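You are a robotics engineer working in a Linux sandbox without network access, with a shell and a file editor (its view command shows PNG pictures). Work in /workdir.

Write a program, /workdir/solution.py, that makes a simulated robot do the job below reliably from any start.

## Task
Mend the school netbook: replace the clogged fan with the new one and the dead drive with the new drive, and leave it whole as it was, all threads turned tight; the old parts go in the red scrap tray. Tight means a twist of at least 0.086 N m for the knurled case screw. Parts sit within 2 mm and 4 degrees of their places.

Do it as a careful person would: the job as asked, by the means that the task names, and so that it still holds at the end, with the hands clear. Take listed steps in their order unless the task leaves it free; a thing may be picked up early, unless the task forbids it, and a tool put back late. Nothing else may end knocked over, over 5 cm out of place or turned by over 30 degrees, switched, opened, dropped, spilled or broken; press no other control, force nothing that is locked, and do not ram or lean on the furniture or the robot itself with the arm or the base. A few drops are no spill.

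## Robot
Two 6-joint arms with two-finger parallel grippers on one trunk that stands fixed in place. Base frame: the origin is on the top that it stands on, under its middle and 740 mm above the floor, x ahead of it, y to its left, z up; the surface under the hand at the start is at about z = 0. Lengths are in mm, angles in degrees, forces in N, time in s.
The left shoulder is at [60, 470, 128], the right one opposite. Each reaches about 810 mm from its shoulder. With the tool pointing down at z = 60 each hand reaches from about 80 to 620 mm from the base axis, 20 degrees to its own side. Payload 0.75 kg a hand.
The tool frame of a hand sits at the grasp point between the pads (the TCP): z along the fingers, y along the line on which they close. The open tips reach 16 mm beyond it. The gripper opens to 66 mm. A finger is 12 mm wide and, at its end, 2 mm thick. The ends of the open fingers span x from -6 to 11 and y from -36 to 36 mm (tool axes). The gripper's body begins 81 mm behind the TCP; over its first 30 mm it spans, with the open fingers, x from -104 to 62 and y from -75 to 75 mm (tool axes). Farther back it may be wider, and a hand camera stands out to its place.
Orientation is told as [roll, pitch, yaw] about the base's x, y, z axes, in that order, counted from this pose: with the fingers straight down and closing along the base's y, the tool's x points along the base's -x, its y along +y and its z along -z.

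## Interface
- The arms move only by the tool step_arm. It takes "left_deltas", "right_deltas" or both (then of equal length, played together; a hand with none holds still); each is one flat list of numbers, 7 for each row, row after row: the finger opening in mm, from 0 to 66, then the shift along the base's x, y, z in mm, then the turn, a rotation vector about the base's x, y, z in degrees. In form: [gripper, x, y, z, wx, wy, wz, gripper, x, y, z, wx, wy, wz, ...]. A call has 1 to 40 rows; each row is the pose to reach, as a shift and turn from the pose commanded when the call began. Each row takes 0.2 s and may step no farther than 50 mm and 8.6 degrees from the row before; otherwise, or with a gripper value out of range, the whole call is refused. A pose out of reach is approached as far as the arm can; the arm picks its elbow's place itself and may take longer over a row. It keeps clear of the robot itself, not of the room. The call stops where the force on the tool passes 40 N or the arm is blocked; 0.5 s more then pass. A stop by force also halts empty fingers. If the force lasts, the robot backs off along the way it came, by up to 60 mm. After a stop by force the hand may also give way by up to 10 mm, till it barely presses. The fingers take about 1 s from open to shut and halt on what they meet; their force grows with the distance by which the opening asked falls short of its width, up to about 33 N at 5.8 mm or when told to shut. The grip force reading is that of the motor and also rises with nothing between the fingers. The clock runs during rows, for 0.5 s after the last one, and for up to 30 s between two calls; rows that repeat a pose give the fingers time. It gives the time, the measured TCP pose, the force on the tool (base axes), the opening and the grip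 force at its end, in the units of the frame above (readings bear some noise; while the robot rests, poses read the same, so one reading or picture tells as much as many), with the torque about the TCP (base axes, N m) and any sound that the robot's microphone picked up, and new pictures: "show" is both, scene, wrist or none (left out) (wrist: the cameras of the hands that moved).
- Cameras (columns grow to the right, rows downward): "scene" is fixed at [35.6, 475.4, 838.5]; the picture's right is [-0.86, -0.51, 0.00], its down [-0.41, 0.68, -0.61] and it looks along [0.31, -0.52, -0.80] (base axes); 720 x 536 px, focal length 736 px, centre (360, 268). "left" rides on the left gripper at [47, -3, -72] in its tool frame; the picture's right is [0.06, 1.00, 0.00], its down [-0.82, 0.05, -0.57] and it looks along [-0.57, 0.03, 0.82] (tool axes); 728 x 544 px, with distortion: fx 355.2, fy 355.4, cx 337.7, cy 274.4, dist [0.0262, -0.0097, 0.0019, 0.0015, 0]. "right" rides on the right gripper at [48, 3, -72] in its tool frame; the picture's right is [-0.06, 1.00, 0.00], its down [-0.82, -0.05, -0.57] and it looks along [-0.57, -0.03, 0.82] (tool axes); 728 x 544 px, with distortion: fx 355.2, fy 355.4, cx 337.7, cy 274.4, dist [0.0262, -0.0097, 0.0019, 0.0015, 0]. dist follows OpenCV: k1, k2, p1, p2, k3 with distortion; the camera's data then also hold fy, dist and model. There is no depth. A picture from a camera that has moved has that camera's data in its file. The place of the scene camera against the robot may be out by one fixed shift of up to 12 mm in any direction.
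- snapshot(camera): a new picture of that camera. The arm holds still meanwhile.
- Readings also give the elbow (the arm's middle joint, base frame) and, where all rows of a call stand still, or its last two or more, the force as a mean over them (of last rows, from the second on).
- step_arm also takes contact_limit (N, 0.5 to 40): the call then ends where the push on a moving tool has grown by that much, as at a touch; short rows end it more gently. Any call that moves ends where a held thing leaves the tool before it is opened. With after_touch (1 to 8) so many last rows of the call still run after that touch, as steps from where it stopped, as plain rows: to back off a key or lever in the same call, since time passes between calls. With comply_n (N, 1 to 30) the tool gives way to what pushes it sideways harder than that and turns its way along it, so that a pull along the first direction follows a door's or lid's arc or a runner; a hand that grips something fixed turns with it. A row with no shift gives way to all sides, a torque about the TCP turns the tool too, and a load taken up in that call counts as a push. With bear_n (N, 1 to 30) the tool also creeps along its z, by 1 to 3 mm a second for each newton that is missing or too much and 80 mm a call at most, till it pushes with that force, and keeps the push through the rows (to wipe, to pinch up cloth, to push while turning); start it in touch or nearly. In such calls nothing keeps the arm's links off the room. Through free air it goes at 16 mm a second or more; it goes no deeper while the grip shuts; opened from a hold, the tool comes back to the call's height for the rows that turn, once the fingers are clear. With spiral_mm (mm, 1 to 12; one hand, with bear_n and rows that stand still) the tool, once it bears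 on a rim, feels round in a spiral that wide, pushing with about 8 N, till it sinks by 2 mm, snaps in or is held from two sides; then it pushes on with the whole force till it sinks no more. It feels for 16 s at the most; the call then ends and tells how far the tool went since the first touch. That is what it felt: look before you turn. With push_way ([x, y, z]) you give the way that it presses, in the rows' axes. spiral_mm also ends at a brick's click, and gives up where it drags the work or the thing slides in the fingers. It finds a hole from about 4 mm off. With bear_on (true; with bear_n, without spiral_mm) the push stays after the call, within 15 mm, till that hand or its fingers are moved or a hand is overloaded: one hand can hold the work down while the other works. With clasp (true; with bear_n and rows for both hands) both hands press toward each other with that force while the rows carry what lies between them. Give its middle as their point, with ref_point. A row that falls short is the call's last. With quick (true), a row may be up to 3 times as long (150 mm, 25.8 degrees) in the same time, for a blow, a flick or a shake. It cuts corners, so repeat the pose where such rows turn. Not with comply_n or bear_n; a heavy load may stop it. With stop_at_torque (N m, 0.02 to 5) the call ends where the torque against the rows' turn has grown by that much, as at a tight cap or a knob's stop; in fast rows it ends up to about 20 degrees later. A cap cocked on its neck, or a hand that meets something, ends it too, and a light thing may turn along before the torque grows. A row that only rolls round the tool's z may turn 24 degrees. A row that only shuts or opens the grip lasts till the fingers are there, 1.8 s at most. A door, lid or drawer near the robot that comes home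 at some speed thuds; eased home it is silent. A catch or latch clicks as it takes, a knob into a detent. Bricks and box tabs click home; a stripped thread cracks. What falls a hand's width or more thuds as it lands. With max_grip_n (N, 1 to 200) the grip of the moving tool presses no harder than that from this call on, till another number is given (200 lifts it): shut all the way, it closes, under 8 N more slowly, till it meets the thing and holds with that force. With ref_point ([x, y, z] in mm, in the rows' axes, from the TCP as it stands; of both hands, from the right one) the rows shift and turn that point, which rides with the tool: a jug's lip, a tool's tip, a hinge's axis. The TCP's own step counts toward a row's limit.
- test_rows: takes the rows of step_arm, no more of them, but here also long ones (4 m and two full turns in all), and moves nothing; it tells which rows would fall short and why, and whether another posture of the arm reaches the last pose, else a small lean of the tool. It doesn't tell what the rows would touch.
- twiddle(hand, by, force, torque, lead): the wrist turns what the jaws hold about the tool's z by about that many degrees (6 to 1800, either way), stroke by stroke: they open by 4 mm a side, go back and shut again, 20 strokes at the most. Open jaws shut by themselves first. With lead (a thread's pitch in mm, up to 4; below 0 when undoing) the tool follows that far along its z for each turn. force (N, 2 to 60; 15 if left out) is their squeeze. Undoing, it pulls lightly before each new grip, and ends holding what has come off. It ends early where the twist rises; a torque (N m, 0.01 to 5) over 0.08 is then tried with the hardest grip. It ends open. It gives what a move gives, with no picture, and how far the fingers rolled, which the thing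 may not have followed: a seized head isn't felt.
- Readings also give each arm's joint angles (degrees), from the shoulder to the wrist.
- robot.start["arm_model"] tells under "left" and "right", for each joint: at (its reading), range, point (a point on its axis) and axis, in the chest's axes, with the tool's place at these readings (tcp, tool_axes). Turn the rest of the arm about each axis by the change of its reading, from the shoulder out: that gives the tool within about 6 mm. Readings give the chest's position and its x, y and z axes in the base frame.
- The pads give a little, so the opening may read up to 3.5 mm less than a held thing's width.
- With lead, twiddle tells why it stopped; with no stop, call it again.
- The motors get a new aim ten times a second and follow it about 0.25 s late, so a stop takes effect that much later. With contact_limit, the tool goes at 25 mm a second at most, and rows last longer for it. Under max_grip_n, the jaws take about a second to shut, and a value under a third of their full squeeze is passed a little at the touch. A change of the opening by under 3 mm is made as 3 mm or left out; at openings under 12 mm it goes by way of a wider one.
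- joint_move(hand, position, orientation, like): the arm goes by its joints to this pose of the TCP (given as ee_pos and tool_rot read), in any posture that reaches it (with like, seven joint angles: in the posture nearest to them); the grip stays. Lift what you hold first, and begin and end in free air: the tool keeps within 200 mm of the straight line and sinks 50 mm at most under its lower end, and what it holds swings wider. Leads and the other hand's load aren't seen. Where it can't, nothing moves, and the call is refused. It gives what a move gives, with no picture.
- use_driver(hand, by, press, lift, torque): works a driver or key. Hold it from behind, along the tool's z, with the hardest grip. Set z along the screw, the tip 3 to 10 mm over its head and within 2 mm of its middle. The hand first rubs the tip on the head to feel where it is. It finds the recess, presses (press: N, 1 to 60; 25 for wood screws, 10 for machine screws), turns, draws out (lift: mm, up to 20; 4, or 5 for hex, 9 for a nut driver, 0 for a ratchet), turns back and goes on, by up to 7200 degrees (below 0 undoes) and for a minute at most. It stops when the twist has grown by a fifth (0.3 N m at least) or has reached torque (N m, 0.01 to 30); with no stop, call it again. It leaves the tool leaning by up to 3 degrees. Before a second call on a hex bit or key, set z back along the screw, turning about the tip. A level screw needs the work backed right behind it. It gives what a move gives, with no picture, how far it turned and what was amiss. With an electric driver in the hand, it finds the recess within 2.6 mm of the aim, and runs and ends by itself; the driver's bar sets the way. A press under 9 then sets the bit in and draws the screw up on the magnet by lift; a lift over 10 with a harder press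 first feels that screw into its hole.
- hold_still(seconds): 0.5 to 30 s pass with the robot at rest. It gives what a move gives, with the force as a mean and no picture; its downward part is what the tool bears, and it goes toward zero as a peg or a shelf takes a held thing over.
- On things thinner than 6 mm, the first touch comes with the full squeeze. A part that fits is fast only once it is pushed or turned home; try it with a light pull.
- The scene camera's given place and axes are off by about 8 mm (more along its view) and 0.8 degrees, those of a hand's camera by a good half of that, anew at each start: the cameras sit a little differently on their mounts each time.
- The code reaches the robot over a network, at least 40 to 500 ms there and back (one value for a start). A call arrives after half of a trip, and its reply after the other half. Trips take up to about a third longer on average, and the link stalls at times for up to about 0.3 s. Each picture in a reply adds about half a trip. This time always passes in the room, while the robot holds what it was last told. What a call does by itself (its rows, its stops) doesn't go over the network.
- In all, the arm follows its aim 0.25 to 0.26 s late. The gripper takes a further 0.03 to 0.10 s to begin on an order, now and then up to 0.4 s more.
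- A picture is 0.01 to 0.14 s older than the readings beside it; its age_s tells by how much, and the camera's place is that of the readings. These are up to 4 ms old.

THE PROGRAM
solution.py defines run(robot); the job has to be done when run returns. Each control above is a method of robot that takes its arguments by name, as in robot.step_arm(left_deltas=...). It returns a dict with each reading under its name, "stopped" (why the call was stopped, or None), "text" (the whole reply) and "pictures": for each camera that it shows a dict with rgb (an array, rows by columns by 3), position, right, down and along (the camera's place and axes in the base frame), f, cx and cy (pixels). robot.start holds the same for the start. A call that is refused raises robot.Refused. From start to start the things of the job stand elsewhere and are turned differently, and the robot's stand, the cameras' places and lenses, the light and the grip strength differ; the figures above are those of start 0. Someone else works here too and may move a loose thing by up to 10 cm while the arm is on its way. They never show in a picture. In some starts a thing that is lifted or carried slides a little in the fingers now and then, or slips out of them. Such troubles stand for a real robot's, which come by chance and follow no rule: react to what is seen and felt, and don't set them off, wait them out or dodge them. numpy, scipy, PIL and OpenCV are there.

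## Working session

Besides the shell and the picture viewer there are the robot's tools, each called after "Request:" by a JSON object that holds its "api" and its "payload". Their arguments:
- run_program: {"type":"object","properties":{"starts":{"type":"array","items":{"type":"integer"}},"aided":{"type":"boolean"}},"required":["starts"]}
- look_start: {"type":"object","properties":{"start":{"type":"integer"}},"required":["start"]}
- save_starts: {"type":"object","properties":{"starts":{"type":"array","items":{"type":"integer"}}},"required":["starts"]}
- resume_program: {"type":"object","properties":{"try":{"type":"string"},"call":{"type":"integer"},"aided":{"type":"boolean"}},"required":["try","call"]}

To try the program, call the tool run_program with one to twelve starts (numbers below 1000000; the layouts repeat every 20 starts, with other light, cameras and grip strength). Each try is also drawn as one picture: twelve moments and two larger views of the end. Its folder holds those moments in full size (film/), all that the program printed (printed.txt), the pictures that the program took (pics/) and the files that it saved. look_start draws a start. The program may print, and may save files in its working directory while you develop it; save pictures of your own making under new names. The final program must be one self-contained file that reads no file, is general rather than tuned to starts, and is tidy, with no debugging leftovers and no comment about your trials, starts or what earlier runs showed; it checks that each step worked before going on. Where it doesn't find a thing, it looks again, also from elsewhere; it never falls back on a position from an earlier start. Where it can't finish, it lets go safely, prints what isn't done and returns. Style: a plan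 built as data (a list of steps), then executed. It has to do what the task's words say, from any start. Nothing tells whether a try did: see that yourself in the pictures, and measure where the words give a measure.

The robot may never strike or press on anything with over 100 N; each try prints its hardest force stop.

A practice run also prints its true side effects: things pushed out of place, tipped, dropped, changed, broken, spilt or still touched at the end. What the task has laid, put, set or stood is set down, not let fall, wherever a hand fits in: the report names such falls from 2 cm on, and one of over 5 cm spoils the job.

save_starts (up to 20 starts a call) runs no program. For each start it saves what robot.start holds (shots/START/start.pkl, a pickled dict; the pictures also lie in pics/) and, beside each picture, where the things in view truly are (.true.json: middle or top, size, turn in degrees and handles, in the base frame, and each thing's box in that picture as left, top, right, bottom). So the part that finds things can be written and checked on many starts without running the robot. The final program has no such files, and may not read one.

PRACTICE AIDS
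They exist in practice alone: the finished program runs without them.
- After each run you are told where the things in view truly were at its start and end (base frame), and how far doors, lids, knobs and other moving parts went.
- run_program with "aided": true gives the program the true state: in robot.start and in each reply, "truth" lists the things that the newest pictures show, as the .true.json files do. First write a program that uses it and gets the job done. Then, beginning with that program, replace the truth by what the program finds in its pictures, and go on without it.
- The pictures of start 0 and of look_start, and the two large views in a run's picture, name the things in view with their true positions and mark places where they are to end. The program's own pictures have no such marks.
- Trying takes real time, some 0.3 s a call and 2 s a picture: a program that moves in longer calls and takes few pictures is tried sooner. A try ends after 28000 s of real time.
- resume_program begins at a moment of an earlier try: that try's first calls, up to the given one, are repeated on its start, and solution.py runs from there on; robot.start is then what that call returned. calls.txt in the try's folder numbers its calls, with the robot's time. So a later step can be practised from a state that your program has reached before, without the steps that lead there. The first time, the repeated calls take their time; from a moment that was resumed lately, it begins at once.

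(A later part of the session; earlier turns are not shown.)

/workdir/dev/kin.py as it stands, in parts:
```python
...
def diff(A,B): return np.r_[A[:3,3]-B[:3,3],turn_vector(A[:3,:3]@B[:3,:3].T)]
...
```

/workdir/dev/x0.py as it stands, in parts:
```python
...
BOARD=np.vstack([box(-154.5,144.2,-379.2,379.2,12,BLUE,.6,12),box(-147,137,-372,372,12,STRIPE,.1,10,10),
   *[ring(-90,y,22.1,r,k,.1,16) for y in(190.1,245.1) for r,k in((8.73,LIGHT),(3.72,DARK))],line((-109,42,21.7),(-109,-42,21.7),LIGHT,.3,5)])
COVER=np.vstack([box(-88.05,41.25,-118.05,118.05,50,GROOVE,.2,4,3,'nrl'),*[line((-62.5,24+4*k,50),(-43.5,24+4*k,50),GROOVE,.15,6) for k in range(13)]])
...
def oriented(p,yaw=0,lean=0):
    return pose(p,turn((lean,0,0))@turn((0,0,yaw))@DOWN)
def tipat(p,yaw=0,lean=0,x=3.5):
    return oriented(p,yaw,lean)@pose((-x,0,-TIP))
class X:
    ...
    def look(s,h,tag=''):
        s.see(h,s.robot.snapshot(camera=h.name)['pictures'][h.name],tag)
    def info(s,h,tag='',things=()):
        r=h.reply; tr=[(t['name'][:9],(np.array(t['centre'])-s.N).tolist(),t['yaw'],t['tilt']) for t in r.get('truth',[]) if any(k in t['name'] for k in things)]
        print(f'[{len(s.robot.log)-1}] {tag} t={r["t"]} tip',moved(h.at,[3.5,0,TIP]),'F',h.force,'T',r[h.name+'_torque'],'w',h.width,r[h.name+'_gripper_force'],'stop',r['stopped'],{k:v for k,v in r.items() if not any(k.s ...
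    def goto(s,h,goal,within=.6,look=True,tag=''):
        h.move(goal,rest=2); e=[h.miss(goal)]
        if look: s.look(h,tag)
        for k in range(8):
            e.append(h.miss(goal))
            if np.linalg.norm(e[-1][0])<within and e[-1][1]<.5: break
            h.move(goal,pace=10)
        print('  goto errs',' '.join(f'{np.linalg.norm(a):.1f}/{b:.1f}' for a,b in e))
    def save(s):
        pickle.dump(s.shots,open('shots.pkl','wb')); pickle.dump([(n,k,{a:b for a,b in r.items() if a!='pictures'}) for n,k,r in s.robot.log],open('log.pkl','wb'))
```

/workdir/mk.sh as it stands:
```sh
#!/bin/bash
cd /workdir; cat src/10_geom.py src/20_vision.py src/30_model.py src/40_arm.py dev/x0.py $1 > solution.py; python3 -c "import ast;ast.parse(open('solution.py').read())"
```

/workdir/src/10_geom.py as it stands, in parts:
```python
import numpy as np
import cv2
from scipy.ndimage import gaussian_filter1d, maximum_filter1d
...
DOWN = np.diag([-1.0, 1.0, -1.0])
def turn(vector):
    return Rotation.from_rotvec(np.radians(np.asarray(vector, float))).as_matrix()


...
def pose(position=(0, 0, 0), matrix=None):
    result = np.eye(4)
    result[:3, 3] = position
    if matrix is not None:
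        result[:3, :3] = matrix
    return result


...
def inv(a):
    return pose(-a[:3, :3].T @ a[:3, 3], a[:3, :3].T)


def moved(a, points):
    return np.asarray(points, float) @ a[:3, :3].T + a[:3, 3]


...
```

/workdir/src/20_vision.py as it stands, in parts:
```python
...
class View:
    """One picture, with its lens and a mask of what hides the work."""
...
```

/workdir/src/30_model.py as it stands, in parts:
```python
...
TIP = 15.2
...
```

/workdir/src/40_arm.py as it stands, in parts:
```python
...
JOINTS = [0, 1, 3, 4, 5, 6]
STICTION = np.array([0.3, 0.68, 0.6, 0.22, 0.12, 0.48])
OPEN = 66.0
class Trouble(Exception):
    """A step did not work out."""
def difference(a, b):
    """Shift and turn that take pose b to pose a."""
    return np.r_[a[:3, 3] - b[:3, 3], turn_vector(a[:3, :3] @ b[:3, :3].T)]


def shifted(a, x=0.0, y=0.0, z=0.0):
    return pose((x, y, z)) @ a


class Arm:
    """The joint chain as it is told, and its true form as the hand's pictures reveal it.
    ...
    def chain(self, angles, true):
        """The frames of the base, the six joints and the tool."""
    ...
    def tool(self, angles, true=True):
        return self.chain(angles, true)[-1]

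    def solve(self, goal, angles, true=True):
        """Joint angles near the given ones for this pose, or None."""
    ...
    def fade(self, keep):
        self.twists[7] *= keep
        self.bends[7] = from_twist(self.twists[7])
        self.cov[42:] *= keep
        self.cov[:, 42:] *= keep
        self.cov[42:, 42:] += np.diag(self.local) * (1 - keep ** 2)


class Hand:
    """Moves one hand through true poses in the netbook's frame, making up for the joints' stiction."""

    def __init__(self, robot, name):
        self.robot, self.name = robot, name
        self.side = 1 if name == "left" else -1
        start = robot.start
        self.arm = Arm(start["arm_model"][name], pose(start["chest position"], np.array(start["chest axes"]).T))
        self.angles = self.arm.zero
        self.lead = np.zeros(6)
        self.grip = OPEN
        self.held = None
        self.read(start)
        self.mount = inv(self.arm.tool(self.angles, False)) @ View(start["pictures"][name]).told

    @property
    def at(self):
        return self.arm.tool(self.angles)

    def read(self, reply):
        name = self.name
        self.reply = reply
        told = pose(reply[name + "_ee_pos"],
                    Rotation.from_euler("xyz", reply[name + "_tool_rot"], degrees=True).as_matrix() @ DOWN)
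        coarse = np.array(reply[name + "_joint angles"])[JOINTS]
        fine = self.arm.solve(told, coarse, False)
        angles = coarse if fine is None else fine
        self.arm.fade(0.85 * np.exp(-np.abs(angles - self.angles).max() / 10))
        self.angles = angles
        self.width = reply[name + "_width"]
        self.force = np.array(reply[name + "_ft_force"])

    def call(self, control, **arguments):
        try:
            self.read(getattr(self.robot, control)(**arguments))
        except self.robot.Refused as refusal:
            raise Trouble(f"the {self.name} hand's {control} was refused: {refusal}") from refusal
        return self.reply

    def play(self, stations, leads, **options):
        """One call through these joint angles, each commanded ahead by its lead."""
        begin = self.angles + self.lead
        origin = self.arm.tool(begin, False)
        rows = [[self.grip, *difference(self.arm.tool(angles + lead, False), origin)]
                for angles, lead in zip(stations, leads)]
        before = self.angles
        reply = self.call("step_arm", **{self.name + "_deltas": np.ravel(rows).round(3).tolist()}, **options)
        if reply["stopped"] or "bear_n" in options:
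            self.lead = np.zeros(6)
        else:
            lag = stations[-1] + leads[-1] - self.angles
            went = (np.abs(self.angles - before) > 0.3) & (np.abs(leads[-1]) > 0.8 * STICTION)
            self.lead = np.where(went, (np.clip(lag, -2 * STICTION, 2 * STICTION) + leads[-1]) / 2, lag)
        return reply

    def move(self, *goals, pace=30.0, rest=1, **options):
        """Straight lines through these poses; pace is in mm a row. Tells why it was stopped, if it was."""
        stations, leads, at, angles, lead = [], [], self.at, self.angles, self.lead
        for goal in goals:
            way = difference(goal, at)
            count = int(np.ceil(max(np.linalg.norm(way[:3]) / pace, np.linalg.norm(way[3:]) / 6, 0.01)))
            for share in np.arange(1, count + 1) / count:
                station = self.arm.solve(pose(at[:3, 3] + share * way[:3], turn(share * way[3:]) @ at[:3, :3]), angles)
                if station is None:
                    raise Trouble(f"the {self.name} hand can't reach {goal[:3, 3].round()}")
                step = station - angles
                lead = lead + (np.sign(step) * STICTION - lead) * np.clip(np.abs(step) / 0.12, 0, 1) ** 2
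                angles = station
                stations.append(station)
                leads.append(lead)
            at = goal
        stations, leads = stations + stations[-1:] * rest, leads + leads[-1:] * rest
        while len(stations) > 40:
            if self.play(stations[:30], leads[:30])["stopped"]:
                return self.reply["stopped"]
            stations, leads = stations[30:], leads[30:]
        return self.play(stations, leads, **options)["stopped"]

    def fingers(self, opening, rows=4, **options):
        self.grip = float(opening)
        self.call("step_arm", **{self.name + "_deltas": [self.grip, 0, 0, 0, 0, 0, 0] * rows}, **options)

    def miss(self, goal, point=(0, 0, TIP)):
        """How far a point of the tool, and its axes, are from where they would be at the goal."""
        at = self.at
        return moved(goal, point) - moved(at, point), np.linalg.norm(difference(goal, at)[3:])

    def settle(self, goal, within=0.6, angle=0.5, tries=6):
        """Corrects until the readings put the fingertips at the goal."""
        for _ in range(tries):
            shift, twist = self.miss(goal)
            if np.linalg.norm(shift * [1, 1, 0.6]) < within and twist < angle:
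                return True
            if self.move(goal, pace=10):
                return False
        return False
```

```bash
cd /workdir && cat > dev/k8.py <<'E'
from lib import *
for run in sorted(glob.glob('runs/005_*')):
    D=pickle.load(open(run+'/id.pkl','rb'))
    for h in('left','right'):
        for j in (0,3,4,5):
            S=[d for d in D if d[0]==f's{j}']; q=np.array([d[3][h][1] for d in S])
            print(run[-6:],h[0],j+1,' '.join(f'{int(round(x*100)):3d}' for x in np.diff(q[:,j])))
E
python3 dev/k8.py; tail -5 runs/005_start3/calls.txt | cut -c1-300
```

```text
start3 l 1   5  26  26   9  22  14  17  27  19   0   1  -2  -6 -33 -18  -7 -25 -18 -20 -15 -20 -24 -18 -19 -20   1   0   1   7  29  34  16   8  15  31  17  10  30   3  39   4
start3 l 4  -3  61   0   6  52   6  36   6   6   0   0  -3 -30   3 -53  -9   0 -52   6 -52   0   0 -52   0 -47  -3  31  37   6   0  47  -9  47   0  38   6  47  -3  38   0  38
start3 l 5   1  37  -2  65   2  28  20   0  52 -30   0 -24  -6 -15 -36 -37 -20   1 -36   0 -29 -28   1 -33 -39  12   0  -5  65  10  15   0  43  27   0   6  86  -8  -2  10  49
start3 l 6   7  12   0  13   1  86   0   0  30  19   7 -10   0   0 -61  -1   1 -42 -11   0 -103  -3 -32  -1 -11  -1   0   0  13  10  24   0  17   6  84   0   7  28  28   1  16
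start3 r 1  43   4  27  21   8  37  22  29  12   0   1 -15 -21  -9 -18 -24 -42 -21   0  -7 -27 -15 -23 -38  -3 -10  -1   8  19  18  18  23  20  11  33  21  11   7  27  38   6
start3 r 4  43   6  33   0   0  58   7   0  57  -1 -35   0 -29 -29   0 -36 -29   0 -29 -22   0 -36 -29   0 -29   0  15   8   0  57   0   0  72   0   0  49  15   0  14   7  57
start3 r 5  31   2  33  15  53   3  15  42   0   3 -14   2 -11 -12 -79   0 -16 -20 -30 -24   0 -49 -34  -2 -42   3  20  13  24   0  31  32   0  45  -1  50   3  21  34   1  55
start3 r 6   0   5  11  55  -7  44  11   0  82  -2   0 -39   0   3 -10 -77   0   0 -35 -10   0 -80   0  -1 -17 -27  -1  27   3  32   0   6  -1  78   0  17  48  16   2   0  38
start8 l 1  -4   1  14  17   1  24  22  16  19  -4   0 -14 -15 -19 -17  -9 -38 -20 -10 -15 -10 -36 -19 -10 -38  -5   5  26   9  36  -3  15  58   6   0  16  47   9   7  20  43
start8 l 4  20   0  60   0   0  53   7  23  28   0  -8 -21 -46   0 -31  -7  -8 -31   0 -46   1 -46  -6 -31  -8   0  15   0  15  15  40  -1   0  57  40   7   7   7  38  -1  47
start8 l 5   4  50   4  34  15  45  17 -15  34   7  -8 -70 -10   8   0 -78  -2   1 -58   8 -14   0 -64  -2   0   2   0   0  32  26   6  36   0  37  19   0  34   0  46  40   8
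start8 l 6   4   0  85   0   0  11  31  57  11   2  -1   0 -38  -4   0 -33   5 -84   0   4  -1  -9 -39 -10 -87   6   0  40  -1  21   6   6  93  -3   2  19   4  -5  64   0  -1
start8 r 1  22  19   4  14  36  25  12  23  24   3   0 -15 -23 -19  -3 -27 -20  -5 -39 -11 -15 -20 -28 -26  -4  -1   0   0   7  24  22  15  10  17  21  27  35   7  10  33  22
start8 r 4   7  64  -2  32   0  -2  35  35  -9  10  -9  -7   0   0 -68  -6 -49  -9   0   0 -61   7   2 -63 -23  -4   1   7  87   0   0  36   3   8  54   0  33   6   8   8  78
start8 r 5  49  -1 -15   0  43  48  33   5  40   0   5  -9 -28 -53   2 -39   1 -68   0 -11 -42 -17   5   1 -52 -12  51  -2   0  53   0  46   2  -2  49  -7  54   5  -2  65   4
start8 r 6  16   0  -1   0  70   0   0  94  -5   1   3  -5 -16   1  -1 -59   0 -10 -71   0   0 -21 -54 -10   1  -1   0  -5   0  35   0  20   1  30  87 -10  28   2  -5  18   1
460 520.6 s step_arm
461 521.8 s step_arm
462 523.4 s step_arm
463 524.4 s step_arm
464 525.9 s step_arm
```

```bash
cd /workdir && cat > dev/x3.py <<'E'
import itertools
def nudge(h,goal,variant):
    W=np.array([.22,.5,.38,.08,.08,.22])*(0 if variant==0 else 1)
    fr=np.array(h.arm.chain(h.angles,True)); tip=moved(fr[-1],(0,0,TIP))
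    axes,levers=fr[1:7,:3,2],tip-fr[1:7,:3,3]
    J=np.vstack([np.cross(axes,levers).T*np.pi/180,axes.T])
    err=np.r_[moved(goal,(0,0,TIP))-tip,difference(goal,fr[-1])[3:]]
    wt=1/np.array([.35,.35,.9,.7,.7,.6])
    A=J*wt[:,None]; b=err*wt
    if variant in(0,1):
        e=np.linalg.solve(J,err)
        if variant==1: e[np.abs(e)<.04]=0
    else:
        best=None
        subsets=[(3,4)] if variant==3 else [s for n in range(1,7) for s in itertools.combinations(range(6),n)]
        for s in subsets:
            s=list(s); e=np.zeros(6); e[s]=np.linalg.lstsq(A[:,s],b,rcond=None)[0]
            rev=np.abs(np.sign(e)*W-h.lead)
            noise=(np.array([.07,.08,.08,.08,.08,.15])**2+(.15*rev)**2)*(e!=0)
            cost=((A@e-b)**2).sum()+(noise*(A**2).sum(0)).sum()
            if best is None or cost<best[0]: best=(cost,e)
        e=best[1]
    lead=np.where(e!=0,np.sign(e)*W,h.lead)
    st=h.angles+e
    rows=[[66,*difference(h.arm.tool(st+lead,False),h.arm.tool(h.angles+h.lead,False))]]*2
    h.call('step_arm',**{h.name+'_deltas':np.ravel(rows).round(3).tolist()})
    h.lead=np.clip(st+lead-h.angles,-W,W)
def run(robot):
    x=X(robot); L,R=x.H['left'],x.H['right']; out=[]; rng=np.random.default_rng(2)
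    try:
        for h,o in((R,L),(L,R)):
            o.move(oriented((-68,300*o.side,200),0))
            for n in range(6):
                g=oriented((rng.uniform(-70,0),h.side*rng.uniform(20,100),110),-90*(h is R and n%2)+90*(h is L and n%2),-8*h.side)
                for v in range(4):
                    h.move(shifted(g,*rng.normal(0,25,2),40)); h.move(g,rest=2)
                    h.lead=np.clip(h.lead,-1,1)*np.array([.22,.5,.38,.08,.08,.22])/STICTION*(v>0)
                    E=[]
                    def rec(g): E.append(np.r_[h.miss(g)[0],difference(g,h.at)[3:]])
                    rec(g)
                    for k in range(6): nudge(h,g,v); rec(g)
                    if v<3:
                        for k in range(1,5): nudge(h,shifted(g,z=-2.5*k),v); rec(shifted(g,z=-2.5*k))
                    out.append((h.name,v,np.array(E)))
    finally:
        pickle.dump(out,open('ab.pkl','wb'))
E
./mk.sh dev/x3.py
cat > dev/k9.py <<'E'
from lib import *
D=[d for f in glob.glob(f'runs/{sys.argv[1]}_*/ab.pkl') for d in pickle.load(open(f,'rb'))]
for v in sorted({d[1] for d in D}):
  for h in('left','right'):
    E=np.array([d[2] for d in D if d[1]==v and d[0]==h])
    lat=np.linalg.norm(E[...,:2],axis=-1)
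    print(v,h[0],'lat',np.sqrt((lat**2).mean(0)),'P<.5',(np.minimum.accumulate(lat,1)<.5).mean(0)[:7]); print('     z ',np.sqrt((E[...,2]**2).mean(0)),'tilt',np.sqrt((E[...,3:5]**2).sum(-1).mean(0))[[0,2,6,-1]],'yaw',np.sqrt((E[...,5]**2).mean(0))[[0,2,6,-1]])
E
```

```text
(no output)
```

Request:
{"api": "run_program", "payload": {"starts": [3,8], "aided": true}}

```text
start 3: the program ran to its end; ended at 694 s after 530 calls; force stops 0; side effects: none; picture: runs/006_start3/film.png
truly, at the start (base frame, mm): new fan middle [410.0, -245.0, 25.0], turned -90.0 degrees; new drive middle [410.0, -350.0, 24.0], turned -90.0 degrees; service cover middle [321.0, -45.0, 54.0], turned -90.0 degrees; knurled case screw middle [277.0, 58.0, 52.0], turned -90.0 degrees; knurled case screw middle [277.0, -148.0, 52.0], turned -90.0 degrees; long-life battery middle [407.0, -45.0, 47.0], turned -90.0 degrees; clogged fan middle [320.0, 5.0, 41.0], turned -90.0 degrees; scrap tray top [390.0, 215.0, 16.0], turned -90.0 degrees; red scrap tray middle [390.0, 215.0, 23.0], turned -90.0 degrees; school netbook middle [345.0, -45.0, 33.0], turned -90.0 degrees; blue work board middle [340.0, -45.0, 11.0], turned -90.0 degrees; netbook leaflet middle [610.0, -70.0, 133.0], turned -90.0 degrees
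truly, at the end (base frame, mm): new fan middle [410.0, -245.0, 25.0], turned -90.0 degrees; new drive middle [410.0, -350.0, 24.0], turned -90.0 degrees; service cover middle [321.0, -45.0, 54.0], turned -90.0 degrees; knurled case screw middle [277.0, 58.0, 52.0], turned -90.0 degrees; knurled case screw middle [277.0, -148.0, 52.0], turned -90.0 degrees; long-life battery middle [407.0, -45.0, 47.0], turned -90.0 degrees; clogged fan middle [320.0, 5.0, 41.0], turned -90.0 degrees; scrap tray top [390.0, 215.0, 16.0], turned -90.0 degrees; school netbook middle [345.0, -45.0, 33.0], turned -90.0 degrees; blue work board middle [340.0, -45.0, 11.0], turned -90.0 degrees; red scrap tray middle [390.0, 215.0, 23.0], turned -90.0 degrees; netbook leaflet middle [610.0, -70.0, 133.0], turned -90.0 degrees
fingers 0.8813559322033898
  see#0  left share 0.98/159 corr [ 4.96  7.56  1.32  2.74  0.53 -0.85] tip [ -5.58 153.63 216.04]
fingers 0.8559322033898306
  see#1  right share 0.99/145 corr [ 1.88  6.88 -1.04 -0.84 -4.42  5.78] tip [   0.57 -181.76  215.29]

start 8: the program ran to its end; ended at 680 s after 530 calls; force stops 0; side effects: none; picture: runs/006_start8/film.png
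truly, at the start (base frame, mm): new fan middle [410.0, -195.0, 25.0], turned -90.0 degrees; new drive middle [410.0, -300.0, 24.0], turned -90.0 degrees; service cover middle [322.0, 5.0, 54.0], turned -90.0 degrees; knurled case screw middle [277.0, 108.0, 52.0], turned -90.0 degrees; knurled case screw middle [277.0, -98.0, 52.0], turned -90.0 degrees; long-life battery middle [407.0, 5.0, 47.0], turned -90.0 degrees; clogged fan middle [320.0, 55.0, 41.0], turned -90.0 degrees; scrap tray top [390.0, 265.0, 16.0], turned -90.0 degrees; school netbook middle [345.0, 5.0, 33.0], turned -90.0 degrees; blue work board middle [340.0, 5.0, 11.0], turned -90.0 degrees; red scrap tray middle [390.0, 265.0, 23.0], turned -90.0 degrees; netbook leaflet middle [605.0, 5.0, 133.0], turned -90.0 degrees
truly, at the end (base frame, mm): new fan middle [410.0, -195.0, 25.0], turned -90.0 degrees; new drive middle [410.0, -300.0, 24.0], turned -90.0 degrees; service cover middle [322.0, 5.0, 54.0], turned -90.0 degrees; knurled case screw middle [277.0, 108.0, 52.0], turned -90.0 degrees; knurled case screw middle [277.0, -98.0, 52.0], turned -90.0 degrees; long-life battery middle [407.0, 5.0, 47.0], turned -90.0 degrees; clogged fan middle [320.0, 55.0, 41.0], turned -90.0 degrees; scrap tray top [390.0, 265.0, 16.0], turned -90.0 degrees; school netbook middle [345.0, 5.0, 33.0], turned -90.0 degrees; blue work board middle [340.0, 5.0, 11.0], turned -90.0 degrees; red scrap tray middle [390.0, 265.0, 23.0], turned -90.0 degrees; netbook leaflet middle [605.0, 5.0, 133.0], turned -90.0 degrees
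fingers 0.9322033898305084
  see#0  left share 0.95/396 corr [ 1.19 -7.1  -1.2   0.45 -3.46 -1.17] tip [-71.06  75.63 262.46]
fingers 0.923728813559322
  see#1  right share 0.99/149 corr [ 5.43 -2.69 -1.4  -3.25 -1.86  2.88] tip [ -24.73 -160.08  214.98]
```

```bash
cd /workdir && python3 dev/k9.py 006
```

```text
0 l lat [4.94 1.55 1.48 1.46 1.76 1.83 1.22 1.56 2.25 1.25 0.97] P<.5 [0.   0.08 0.25 0.5  0.5  0.5  0.5 ]
     z  [5.38 2.44 1.99 1.43 1.3  1.31 1.43 2.98 2.73 1.7  1.26] tilt [1.51 0.4  0.26 0.26] yaw [0.27 0.15 0.22 0.23]
0 r lat [4.14 1.98 1.48 1.52 1.73 1.34 1.67 2.24 1.82 1.14 1.26] P<.5 [0.   0.08 0.17 0.17 0.25 0.33 0.33]
     z  [5.21 3.18 1.11 1.17 1.26 1.86 1.97 2.9  2.84 1.83 2.24] tilt [1.11 0.24 0.39 0.47] yaw [0.19 0.22 0.19 0.12]
1 l lat [2.31 1.46 0.76 1.17 1.36 1.15 1.33 0.95 1.06 1.44 1.61] P<.5 [0.08 0.08 0.42 0.5  0.75 0.75 0.75]
     z  [3.78 3.   1.27 1.56 1.12 0.85 1.21 1.23 1.49 1.65 1.49] tilt [0.7  0.23 0.29 0.35] yaw [0.25 0.11 0.15 0.14]
1 r lat [3.04 1.61 0.94 1.54 0.91 1.15 0.97 0.97 1.18 0.98 0.88] P<.5 [0.   0.   0.25 0.33 0.5  0.58 0.67]
     z  [4.28 2.36 1.31 0.82 0.92 1.31 1.22 0.75 0.92 1.15 1.45] tilt [0.66 0.26 0.31 0.22] yaw [0.22 0.17 0.18 0.18]
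2 l lat [2.16 1.57 1.19 1.14 1.18 0.91 0.85 1.04 1.25 0.86 0.96] P<.5 [0.   0.08 0.08 0.17 0.33 0.5  0.83]
     z  [2.54 1.59 0.7  0.82 0.71 0.73 0.78 2.07 2.31 2.28 1.41] tilt [0.43 0.74 0.82 0.77] yaw [0.23 0.22 0.28 0.14]
2 r lat [2.45 1.06 0.78 0.79 0.98 1.06 1.   0.84 0.96 0.7  0.94] P<.5 [0.   0.17 0.42 0.5  0.58 0.67 0.83]
     z  [2.52 2.2  1.41 0.72 0.9  0.94 0.82 2.48 1.73 1.37 1.01] tilt [0.45 0.74 0.78 0.75] yaw [0.26 0.23 0.18 0.28]
3 l lat [2.99 0.99 0.67 1.03 0.78 1.04 0.89] P<.5 [0.08 0.33 0.58 0.58 0.75 0.83 0.83]
     z  [3.12 3.3  3.36 3.33 3.57 3.67 3.64] tilt [0.5  0.69 0.78 0.78] yaw [0.18 0.21 0.22 0.22]
3 r lat [2.28 1.06 0.74 0.83 0.77 0.86 0.72] P<.5 [0.   0.17 0.42 0.42 0.67 0.67 1.  ]
     z  [3.22 3.43 3.86 4.17 4.29 4.36 4.49] tilt [0.59 0.59 0.7  0.7 ] yaw [0.15 0.24 0.2  0.2 ]
```

```bash
cd /workdir && cat > dev/k10.py <<'E'
import os; os.environ['PARTS']='10,20,30,40'
from lib import *
for run in sorted(glob.glob('runs/005_*')):
    D=pickle.load(open(run+'/id.pkl','rb')); st=pickle.load(open(f"shots/{run.split('start')[1]}/start.pkl",'rb'))
    for h in('left','right'):
        arm=Arm(st['arm_model'][h],pose(st['chest position'],np.array(st['chest axes']).T))
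        i=np.array([i for i,d in enumerate(D) if d[0]=='rand']); T=[]
        c=np.array([d[3][h][0] for d in D]); q=np.array([d[3][h][1] for d in D])
        for d in D:
            fr=np.array(arm.chain(d[3][h][1],False)); ax,lv=fr[1:7,:3,2],fr[-1,:3,3]-fr[1:7,:3,3]
            T.append(np.cross(ax,lv)@np.array(d[3][h][2])/1000+ax@np.array(d[3][h][3]))
        T=np.array(T); print(run,h)
        for j in range(6):
            e=(c-q)[i,j]; A=np.c_[e,np.ones(len(e)),(i-i.mean())/100]; p=np.linalg.lstsq(A,T[i,j],rcond=None)[0]
            went=(q[i]-q[i-1])[:,j]
            print(' j',j+1,f'K {p[0]:.2f} Nm/deg corr {np.corrcoef(e,T[i,j])[0,1]:.2f} std e {e.std():.2f} resid deg {((T[i,j]-A@p)/p[0]).std():.2f} tau moving + {T[i,j][went>.25].mean():.2f}({T[i,j][went>.25].std():.2f}) - {T[i,j][went<-.25].mean():.2f}({T[i,j][went<-.25].std():.2f}) still {T[i,j][abs(went)<.05].std():.2f}')
E
python3 dev/k10.py
```

```text
runs/005_start3 left
 j 1 K -0.74 Nm/deg corr -0.61 std e 0.25 resid deg 0.32 tau moving + -0.22(0.24) - 0.28(0.17) still 0.28
 j 2 K -0.87 Nm/deg corr -0.42 std e 0.38 resid deg 0.85 tau moving + -0.23(0.73) - 0.58(0.80) still 0.78
 j 3 K -4.18 Nm/deg corr -0.82 std e 0.37 resid deg 0.24 tau moving + -2.04(0.75) - 2.27(0.70) still 1.46
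 j 4 K -0.40 Nm/deg corr -0.39 std e 0.18 resid deg 0.43 tau moving + -0.05(0.15) - 0.13(0.15) still 0.22
 j 5 K -1.13 Nm/deg corr -0.21 std e 0.20 resid deg 0.85 tau moving + -0.22(0.93) - -0.13(0.99) still 1.13
 j 6 K -0.21 Nm/deg corr -0.65 std e 0.28 resid deg 0.33 tau moving + -0.10(0.04) - 0.10(0.03) still 0.07
runs/005_start3 right
 j 1 K -0.72 Nm/deg corr -0.38 std e 0.20 resid deg 0.49 tau moving + -0.24(0.30) - 0.16(0.29) still 0.39
 j 2 K -0.81 Nm/deg corr -0.40 std e 0.50 resid deg 1.14 tau moving + -0.35(0.77) - 1.03(1.15) still 1.02
 j 3 K -4.48 Nm/deg corr -0.71 std e 0.33 resid deg 0.32 tau moving + -2.38(0.89) - 2.42(1.11) still 1.64
 j 4 K -0.30 Nm/deg corr -0.28 std e 0.16 resid deg 0.55 tau moving + -0.08(0.19) - 0.04(0.14) still 0.16
 j 5 K -1.66 Nm/deg corr -0.25 std e 0.21 resid deg 0.79 tau moving + 0.15(1.37) - -0.22(1.30) still 1.39
 j 6 K -0.24 Nm/deg corr -0.68 std e 0.25 resid deg 0.27 tau moving + -0.09(0.05) - 0.10(0.04) still 0.06
runs/005_start8 left
 j 1 K -0.65 Nm/deg corr -0.62 std e 0.24 resid deg 0.30 tau moving + -0.22(0.15) - 0.19(0.17) still 0.23
 j 2 K -0.84 Nm/deg corr -0.43 std e 0.37 resid deg 0.78 tau moving + -0.37(0.53) - 0.66(0.66) still 0.71
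 j 3 K -3.50 Nm/deg corr -0.81 std e 0.39 resid deg 0.28 tau moving + -2.08(0.60) - 2.08(0.70) still 1.35
 j 4 K -0.28 Nm/deg corr -0.29 std e 0.17 resid deg 0.58 tau moving + -0.05(0.19) - 0.04(0.15) still 0.16
 j 5 K -0.50 Nm/deg corr -0.10 std e 0.18 resid deg 1.75 tau moving + -0.16(0.88) - -0.02(0.90) still 0.82
 j 6 K -0.22 Nm/deg corr -0.65 std e 0.28 resid deg 0.33 tau moving + -0.11(0.04) - 0.11(0.04) still 0.08
runs/005_start8 right
 j 1 K -0.83 Nm/deg corr -0.45 std e 0.23 resid deg 0.46 tau moving + -0.13(0.44) - 0.18(0.28) still 0.43
 j 2 K -0.59 Nm/deg corr -0.30 std e 0.52 resid deg 1.66 tau moving + -0.34(1.01) - 1.15(0.98) still 0.96
 j 3 K -3.15 Nm/deg corr -0.54 std e 0.38 resid deg 0.53 tau moving + -2.05(1.20) - 1.92(1.27) still 1.53
 j 4 K -0.26 Nm/deg corr -0.31 std e 0.18 resid deg 0.56 tau moving + -0.06(0.15) - 0.06(0.12) still 0.16
 j 5 K -1.52 Nm/deg corr -0.25 std e 0.24 resid deg 0.92 tau moving + 0.28(1.43) - -0.29(1.42) still 1.60
 j 6 K -0.23 Nm/deg corr -0.71 std e 0.27 resid deg 0.27 tau moving + -0.10(0.04) - 0.10(0.04) still 0.06
```

```bash
cd /workdir
python3 - <<'E'
s=open('src/40_arm.py').read()
i=s.index('class Hand:')
s=s[:i].replace("STICTION = np.array([0.3, 0.68, 0.6, 0.22, 0.12, 0.48])","STICTION = np.array([0.24, 0.56, 0.4, 0.08, 0.08, 0.24])\nSCATTER = np.array([0.07, 0.08, 0.08, 0.08, 0.08, 0.15])\nFINGERTIPS = (3.5, 0.0, TIP)")
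s+='''class Hand:
    """Moves one hand through true poses in the netbook's frame, making up for the joints' stiction.

    The lead is how far each joint's command lies ahead of the joint.
    """

    def __init__(self, robot, name):
        self.robot, self.name = robot, name
        self.side = 1 if name == "left" else -1
        start = robot.start
        self.arm = Arm(start["arm_model"][name], pose(start["chest position"], np.array(start["chest axes"]).T))
        self.angles = self.arm.zero
        self.lead = np.zeros(6)
        self.grip = OPEN
        self.held = None
        self.read(start)
        self.mount = inv(self.arm.tool(self.angles, False)) @ View(start["pictures"][name]).told

    @property
    def at(self):
        return self.arm.tool(self.angles)

    def read(self, reply):
        name = self.name
        self.reply = reply
        told = pose(reply[name + "_ee_pos"],
                    Rotation.from_euler("xyz", reply[name + "_tool_rot"], degrees=True).as_matrix() @ DOWN)
        coarse = np.array(reply[name + "_joint angles"])[JOINTS]
        fine = self.arm.solve(told, coarse, False)
        angles = coarse if fine is None else fine
        self.arm.fade(0.9 * np.exp(-np.abs(angles - self.angles).max() / 10))
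        self.angles = angles
        self.width = reply[name + "_width"]
        self.force = np.array(reply[name + "_ft_force"])

    def call(self, control, **arguments):
        try:
            self.read(getattr(self.robot, control)(**arguments))
        except self.robot.Refused as refusal:
            raise Trouble(f"the {self.name} hand's {control} was refused: {refusal}") from refusal
        return self.reply

    def told_way(self, way):
        """A direction of the netbook's frame in the axes in which the robot takes its orders."""
        return self.arm.tool(self.angles, False)[:3, :3] @ self.at[:3, :3].T @ np.asarray(way, float)

    def play(self, commands, loaded=False, **options):
        """One call through these commanded joint angles. Tells why it was stopped, if it was."""
        origin = self.arm.tool(self.angles + self.lead, False)
        rows = [[self.grip, *difference(self.arm.tool(command, False), origin)] for command in commands]
        reply = self.call("step_arm", **{self.name + "_deltas": np.ravel(rows).round(3).tolist()}, **options)
        self.lead = commands[-1] - self.angles
        if reply["stopped"]:
            self.lead = np.zeros(6)
        elif not loaded:
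            self.lead = np.clip(self.lead, -STICTION, STICTION)
        return reply["stopped"]

    def move(self, *goals, pace=30.0, rest=1, **options):
        """Straight lines through these poses; pace is in mm a row."""
        commands, at, angles, lead = [], self.at, self.angles, np.clip(self.lead, -STICTION, STICTION)
        for goal in goals:
            way = difference(goal, at)
            count = int(np.ceil(max(np.linalg.norm(way[:3]) / pace, np.linalg.norm(way[3:]) / 6, 0.01)))
            for share in np.arange(1, count + 1) / count:
                station = self.arm.solve(pose(at[:3, 3] + share * way[:3], turn(share * way[3:]) @ at[:3, :3]), angles)
                if station is None:
                    raise Trouble(f"the {self.name} hand can't reach {goal[:3, 3].round()}")
                step = station - angles
                lead = lead + (np.sign(step) * STICTION - lead) * np.clip(np.abs(step) / 0.1, 0, 1) ** 2
                angles = station
                commands.append(station + lead)
            at = goal
        commands += commands[-1:] * rest
        while len(commands) > 40:
            if self.play(commands[:30], loaded=True):
                return self.reply["stopped"]
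            commands = commands[30:]
        return self.play(commands, **options)

    def fingers(self, opening, rows=2, **options):
        self.grip = float(opening)
        self.call("step_arm", **{self.name + "_deltas": [self.grip, 0, 0, 0, 0, 0, 0] * rows}, **options)

    def miss(self, goal, point=FINGERTIPS):
        """The shift of a point of the tool, and the turn, that would take the tool to the goal."""
        at = self.at
        return np.r_[moved(goal, point) - moved(at, point), difference(goal, at)[3:]]

    def nudge(self, goal, point, tolerance):
        """One small step, made with those joints that bring the most gain for their scatter."""
        frames = np.array(self.arm.chain(self.angles, True))
        axes, levers = frames[1:7, :3, 2], moved(frames[-1], point) - frames[1:7, :3, 3]
        effect = np.vstack([np.cross(axes, levers).T * np.pi / 180, axes.T]) / tolerance[:, None]
        wanted = self.miss(goal, point) / tolerance
        lead = np.clip(self.lead, -STICTION, STICTION)
        choices = []
        for used in itertools.product((0, 1), repeat=6):
            step = np.linalg.lstsq(effect * used, wanted, rcond=1e-6)[0] * used
            scatter = (SCATTER ** 2 + (0.15 * (np.sign(step) * STICTION - lead)) ** 2) * used
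            choices.append((((effect @ step - wanted) ** 2).sum() + (effect ** 2 @ scatter).sum(), step))
        step = min(choices[1:], key=lambda choice: choice[0])[1]
        return self.play([self.angles + step + np.where(step != 0, np.sign(step) * STICTION, lead)] * 2)

    def settle(self, goal, point=FINGERTIPS, aside=0.6, height=1.0, lean=1.0, twist=0.7, tries=14):
        """Corrects until a point of the tool is where it would be at the goal."""
        tolerance = np.array([aside, aside, height, lean, lean, twist])
        for count in range(tries + 1):
            miss = self.miss(goal, point) / tolerance
            worst = max(np.hypot(*miss[:2]), abs(miss[2]), np.hypot(*miss[3:5]), abs(miss[5]))
            if worst < 1 + 0.1 * max(0, count - tries / 2):
                return True
            far = np.abs(self.miss(goal, point)[:3]).max() > 6
            if count == tries or (self.move(goal, pace=10) if far else self.nudge(goal, point, tolerance)):
                return False

    def bear(self, force, way=(0, 0, -1), rows=5, **options):
        """Creeps along a direction until the tool pushes with this force."""
        self.call("step_arm", **{self.name + "_deltas": [self.grip, 0, 0, 0, 0, 0, 0] * rows}, bear_n=force,
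                  push_way=self.told_way(way).round(4).tolist(), **options)
        self.lead = np.zeros(6)
        return self.reply["stopped"]
'''
open('src/40_arm.py','w').write(s)
g=open('src/10_geom.py').read()
open('src/10_geom.py','w').write(g.replace("import numpy as np\nimport cv2","import itertools\n\nimport cv2\nimport numpy as np"))
s=open('dev/x0.py').read()
i=s.index('    def goto'); j=s.index('    def save')
s=s[:i]+'''    def goto(s,h,goal,within=.6,look=True,tag='',**kw):
        h.move(goal,rest=2); e=h.miss(goal); n=len(s.robot.log)
        if look: s.look(h,tag)
        if within: ok=h.settle(goal,aside=within,height=max(1,within),**kw); print('  goto first',e[:3],'then',h.miss(goal),ok,len(s.robot.log)-n)
    def text(s,h):
        print('   TEXT',' | '.join(l for l in h.reply['text'].split('\\n') if not l.startswith(('left_','right_','chest','t:','truth')))[:700])
'''+s[j:]
s=s.replace("        print(f'[{len(s.robot.log)-1}]","        for o in s.H.values(): o is h or o.read(r)\n        print(f'[{len(s.robot.log)-1}]")
open('dev/x0.py','w').write(s)
E
cat > dev/x4.py <<'E'
def run(robot):
    x=X(robot); L,R=x.H['left'],x.H['right']
    try:
        L.move(oriented((-60,300,200)))
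        x.goto(R,oriented((-40,-110,180),0),0); x.goto(R,oriented((20,-100,150),-60,10),0)
        x.goto(L,oriented((-30,180,160),45,-15),0); L.fingers(0)
        g=tipat((62,-5,53.5),-90,18)
        x.goto(R,shifted(g,z=40),1.5); x.goto(R,shifted(g,z=13),.6)
        R.move(g,pace=3); x.info(R,'down'); R.settle(g); x.look(R,'at battery')
        hd=tipat((15,75,51),90,-30)
        x.goto(L,shifted(hd,y=40,z=50),0); x.goto(L,shifted(hd,z=12),1.5); x.info(L,'above'); x.text(L)
        L.move(shifted(hd,z=3),pace=3)
        L.bear(28,rows=8,bear_on=True); x.info(L,'bear',['netbook']); x.text(L)
        R.fingers(0); x.info(R,'shut',['battery'])
        R.held=(inv(R.at),[30,95,-100,100,30,64]); x.model=[BOARD,COVER]; x.occ=x.occ[:1]
        g=R.at; c=R.angles+R.lead; q=R.angles
        for z in range(3,60,3):
            R.play([R.arm.solve(shifted(g,z=z),q)]*2,loaded=True); x.info(R,f'lift {z}',['battery','school']); print('    L',moved(L.at,FINGERTIPS),L.force)
            if R.at[2,3]-g[2,3]>15 or R.reply['stopped']: break
        x.text(R); x.look(R,'lifted'); x.robot.snapshot(camera='scene'); x.look(L,'holding')
        L.move(shifted(hd,z=20),shifted(hd,y=120,z=80)); x.info(L,'off',['netbook'])
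        R.move(shifted(g,z=42)); x.look(R,'high')
        p=shifted(g,-152,-255,-20)
        x.goto(R,shifted(p,z=60),0); x.goto(R,shifted(p,z=8),1.5)
        R.bear(4,rows=5); x.info(R,'down',['battery']); x.text(R)
        R.fingers(66); R.held=None; x.info(R,'open',['battery']); R.move(shifted(p,z=40)); x.look(R,'parked')
        x.goto(R,oriented((-90,-250,110),0),0); x.goto(R,oriented((-40,-150,120),-40),0)
        x.goto(R,oriented((50,-70,130),0,10),0); x.goto(R,oriented((60,-40,125),-90,15),0);x.goto(R,oriented((60,-60,115),90,5),0)
        R.move(oriented((-68,-103,130),0))
        g=tipat((-68,-103,52.5),0,0,0); R.fingers(36)
        x.goto(R,shifted(g,z=14),.6,lean=.5); x.goto(R,g,.5,lean=.5)
        for k in range(6):
            R.call('twiddle',hand='right',by=-360,lead=-0.7); x.info(R,'twiddle',['screw']); x.text(R)
            x.look(R,'tw')
            if R.width<19: break
        R.lead=np.zeros(6); R.grip=0
        R.move(shifted(R.at,z=25),pace=3); x.info(R,'up',['screw']); x.look(R,'screw up'); x.robot.snapshot(camera='scene')
    finally:
        x.save()
E
./mk.sh dev/x4.py
```

```text
(no output)
```

Request:
{"api": "run_program", "payload": {"starts": [3], "aided": true}}

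```text
start 3: the program ran to its end; ended at 344 s after 98 calls; force stops 0; side effects: nbk screw2 is still touched; picture: runs/007_start3/film.png
truly, at the start (base frame, mm): new fan middle [410.0, -245.0, 25.0], turned -90.0 degrees; new drive middle [410.0, -350.0, 24.0], turned -90.0 degrees; service cover middle [321.0, -45.0, 54.0], turned -90.0 degrees; knurled case screw middle [277.0, 58.0, 52.0], turned -90.0 degrees; knurled case screw middle [277.0, -148.0, 52.0], turned -90.0 degrees; long-life battery middle [407.0, -45.0, 47.0], turned -90.0 degrees; clogged fan middle [320.0, 5.0, 41.0], turned -90.0 degrees; scrap tray top [390.0, 215.0, 16.0], turned -90.0 degrees; red scrap tray middle [390.0, 215.0, 23.0], turned -90.0 degrees; school netbook middle [345.0, -45.0, 33.0], turned -90.0 degrees; blue work board middle [340.0, -45.0, 11.0], turned -90.0 degrees; netbook leaflet middle [610.0, -70.0, 133.0], turned -90.0 degrees
truly, at the end (base frame, mm): new fan middle [410.0, -245.0, 25.0], turned -90.0 degrees; new drive middle [410.0, -350.0, 24.0], turned -90.0 degrees; service cover middle [321.0, -47.0, 63.0], turned -90.0 degrees; knurled case screw middle [277.0, 56.0, 54.0], turned -90.0 degrees; knurled case screw middle [276.0, -149.0, 68.0], turned 128.0 degrees; long-life battery middle [261.0, -297.0, 27.0], turned -91.0 degrees; clogged fan middle [319.0, 2.0, 47.0], turned -90.0 degrees; red scrap tray middle [390.0, 215.0, 23.0], turned -90.0 degrees; school netbook middle [344.0, -48.0, 41.0], turned -90.0 degrees; blue work board middle [340.0, -45.0, 11.0], turned -90.0 degrees; netbook leaflet middle [610.0, -70.0, 133.0], turned -90.0 degrees
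9  0.04  0.   -0.01 -0.01 -0.03] tip [ -91.76 -259.83   68.45]
  see#16  right share 0.98/93 corr [-0.13  0.07 -0.02  0.02 -0.06 -0.04] tip [ -95.43 -249.7    94.82]
  see#17  right share 1.00/92 corr [-0.05 -0.15  0.26  0.02 -0.01  0.03] tip [ -40.32 -146.8   101.16]
  see#18  right share 1.00/47 corr [-0.08  0.34 -0.07  0.02  0.01 -0.02] tip [ 48.4  -64.64 107.94]
  see#19  right share 1.00/78 corr [ 0.06  0.11 -0.24  0.   -0.02  0.03] tip [ 63.57 -31.32 105.63]
  see#20  right share 0.82/217 corr [-0.04  0.3  -0.09 -0.07  0.03  0.03] tip [ 60.58 -57.66  92.35]
  see#21  right share 1.00/81 corr [ 0.3  -0.06  0.    0.01  0.05  0.02] tip [ -74.84 -104.07   64.8 ]
  goto first [3.63 1.01 1.7 ] then [-0.23  0.48 -0.01  0.01 -0.15  0.14] True 4
  see#22  right share 0.97/74 corr [ 0.18 -0.12 -0.02  0.01  0.05  0.02] tip [ -69.79 -100.77   53.88]
  goto first [-1.54 -2.35 -1.4 ] then [ 0.23 -0.01  0.62  0.27 -0.35 -0.2 ] True 4
[90] twiddle t=239.8 tip [ -68.73 -104.36   51.36] F [-0.8 -1.4  1. ] T [-0.07, -0.01, 0.0] w 65.6 0.0 stop None {'fingers rolled': -180.0, 'strokes': 6} ('knurled c', [-67.0, 103.0, 52.0], -90.0, 0) ('knurled c', [-69.0, -103.0, 52.0], 74.0, 0)
   TEXT fingers rolled: -180.0 | strokes: 6
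  see#23 tw right share 0.74/62 corr [-0.17 -0.57  0.1  -0.03  0.01 -0.02] tip [ -68.9  -104.94   51.46]
[92] twiddle t=312.1 tip [ -64.11 -101.59   51.6 ] F [ 1.5 -3.1  3.6] T [0.11, -0.06, -0.19] w 65.6 0.0 stop None {'fingers rolled': -53.0, 'strokes': 4} ('knurled c', [-68.0, 103.0, 52.0], -90.0, 0) ('knurled c', [-69.0, -103.0, 52.0], 126.0, 0)
   TEXT fingers rolled: -53.0 | strokes: 4
  see#24 tw right share 0.84/113 corr [-0.05  0.49 -0.02 -0.05  0.08 -0.04] tip [ -64.17 -101.11   51.57]
[94] twiddle t=339.8 tip [-66.15 -98.22  50.91] F [-1.2 -1.4 -0.2] T [0.2, 0.12, -0.25] w 16.7 13.1 stop the arm has no room for the strokes {'fingers rolled': -3.0, 'strokes': 3} ('knurled c', [-68.0, 103.0, 52.0], -90.0, 0) ('knurled c', [-69.0, -103.0, 52.0], 127.0, 0)
   TEXT fingers rolled: -3.0 | strokes: 3 | stopped: the arm has no room for the strokes
  see#25 tw right share 0.96/69 corr [ 0.23 -0.34  0.12 -0.01 -0.02 -0.02] tip [-65.92 -98.56  51.03]
[96] up t=343.0 tip [ -66.29 -100.13   66.68] F [  2.    4.3 -13.2] T [0.03, -0.13, -0.26] w 16.2 33.2 stop None  ('knurled c', [-68.0, 101.0, 54.0], -90.0, 4) ('knurled c', [-69.0, -104.0, 68.0], 128.0, 4)
  see#26 screw up right share 0.45/73 corr [ 0.  0.  0. -0.  0.  0.] tip [ -66.29 -100.13   66.68]
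```

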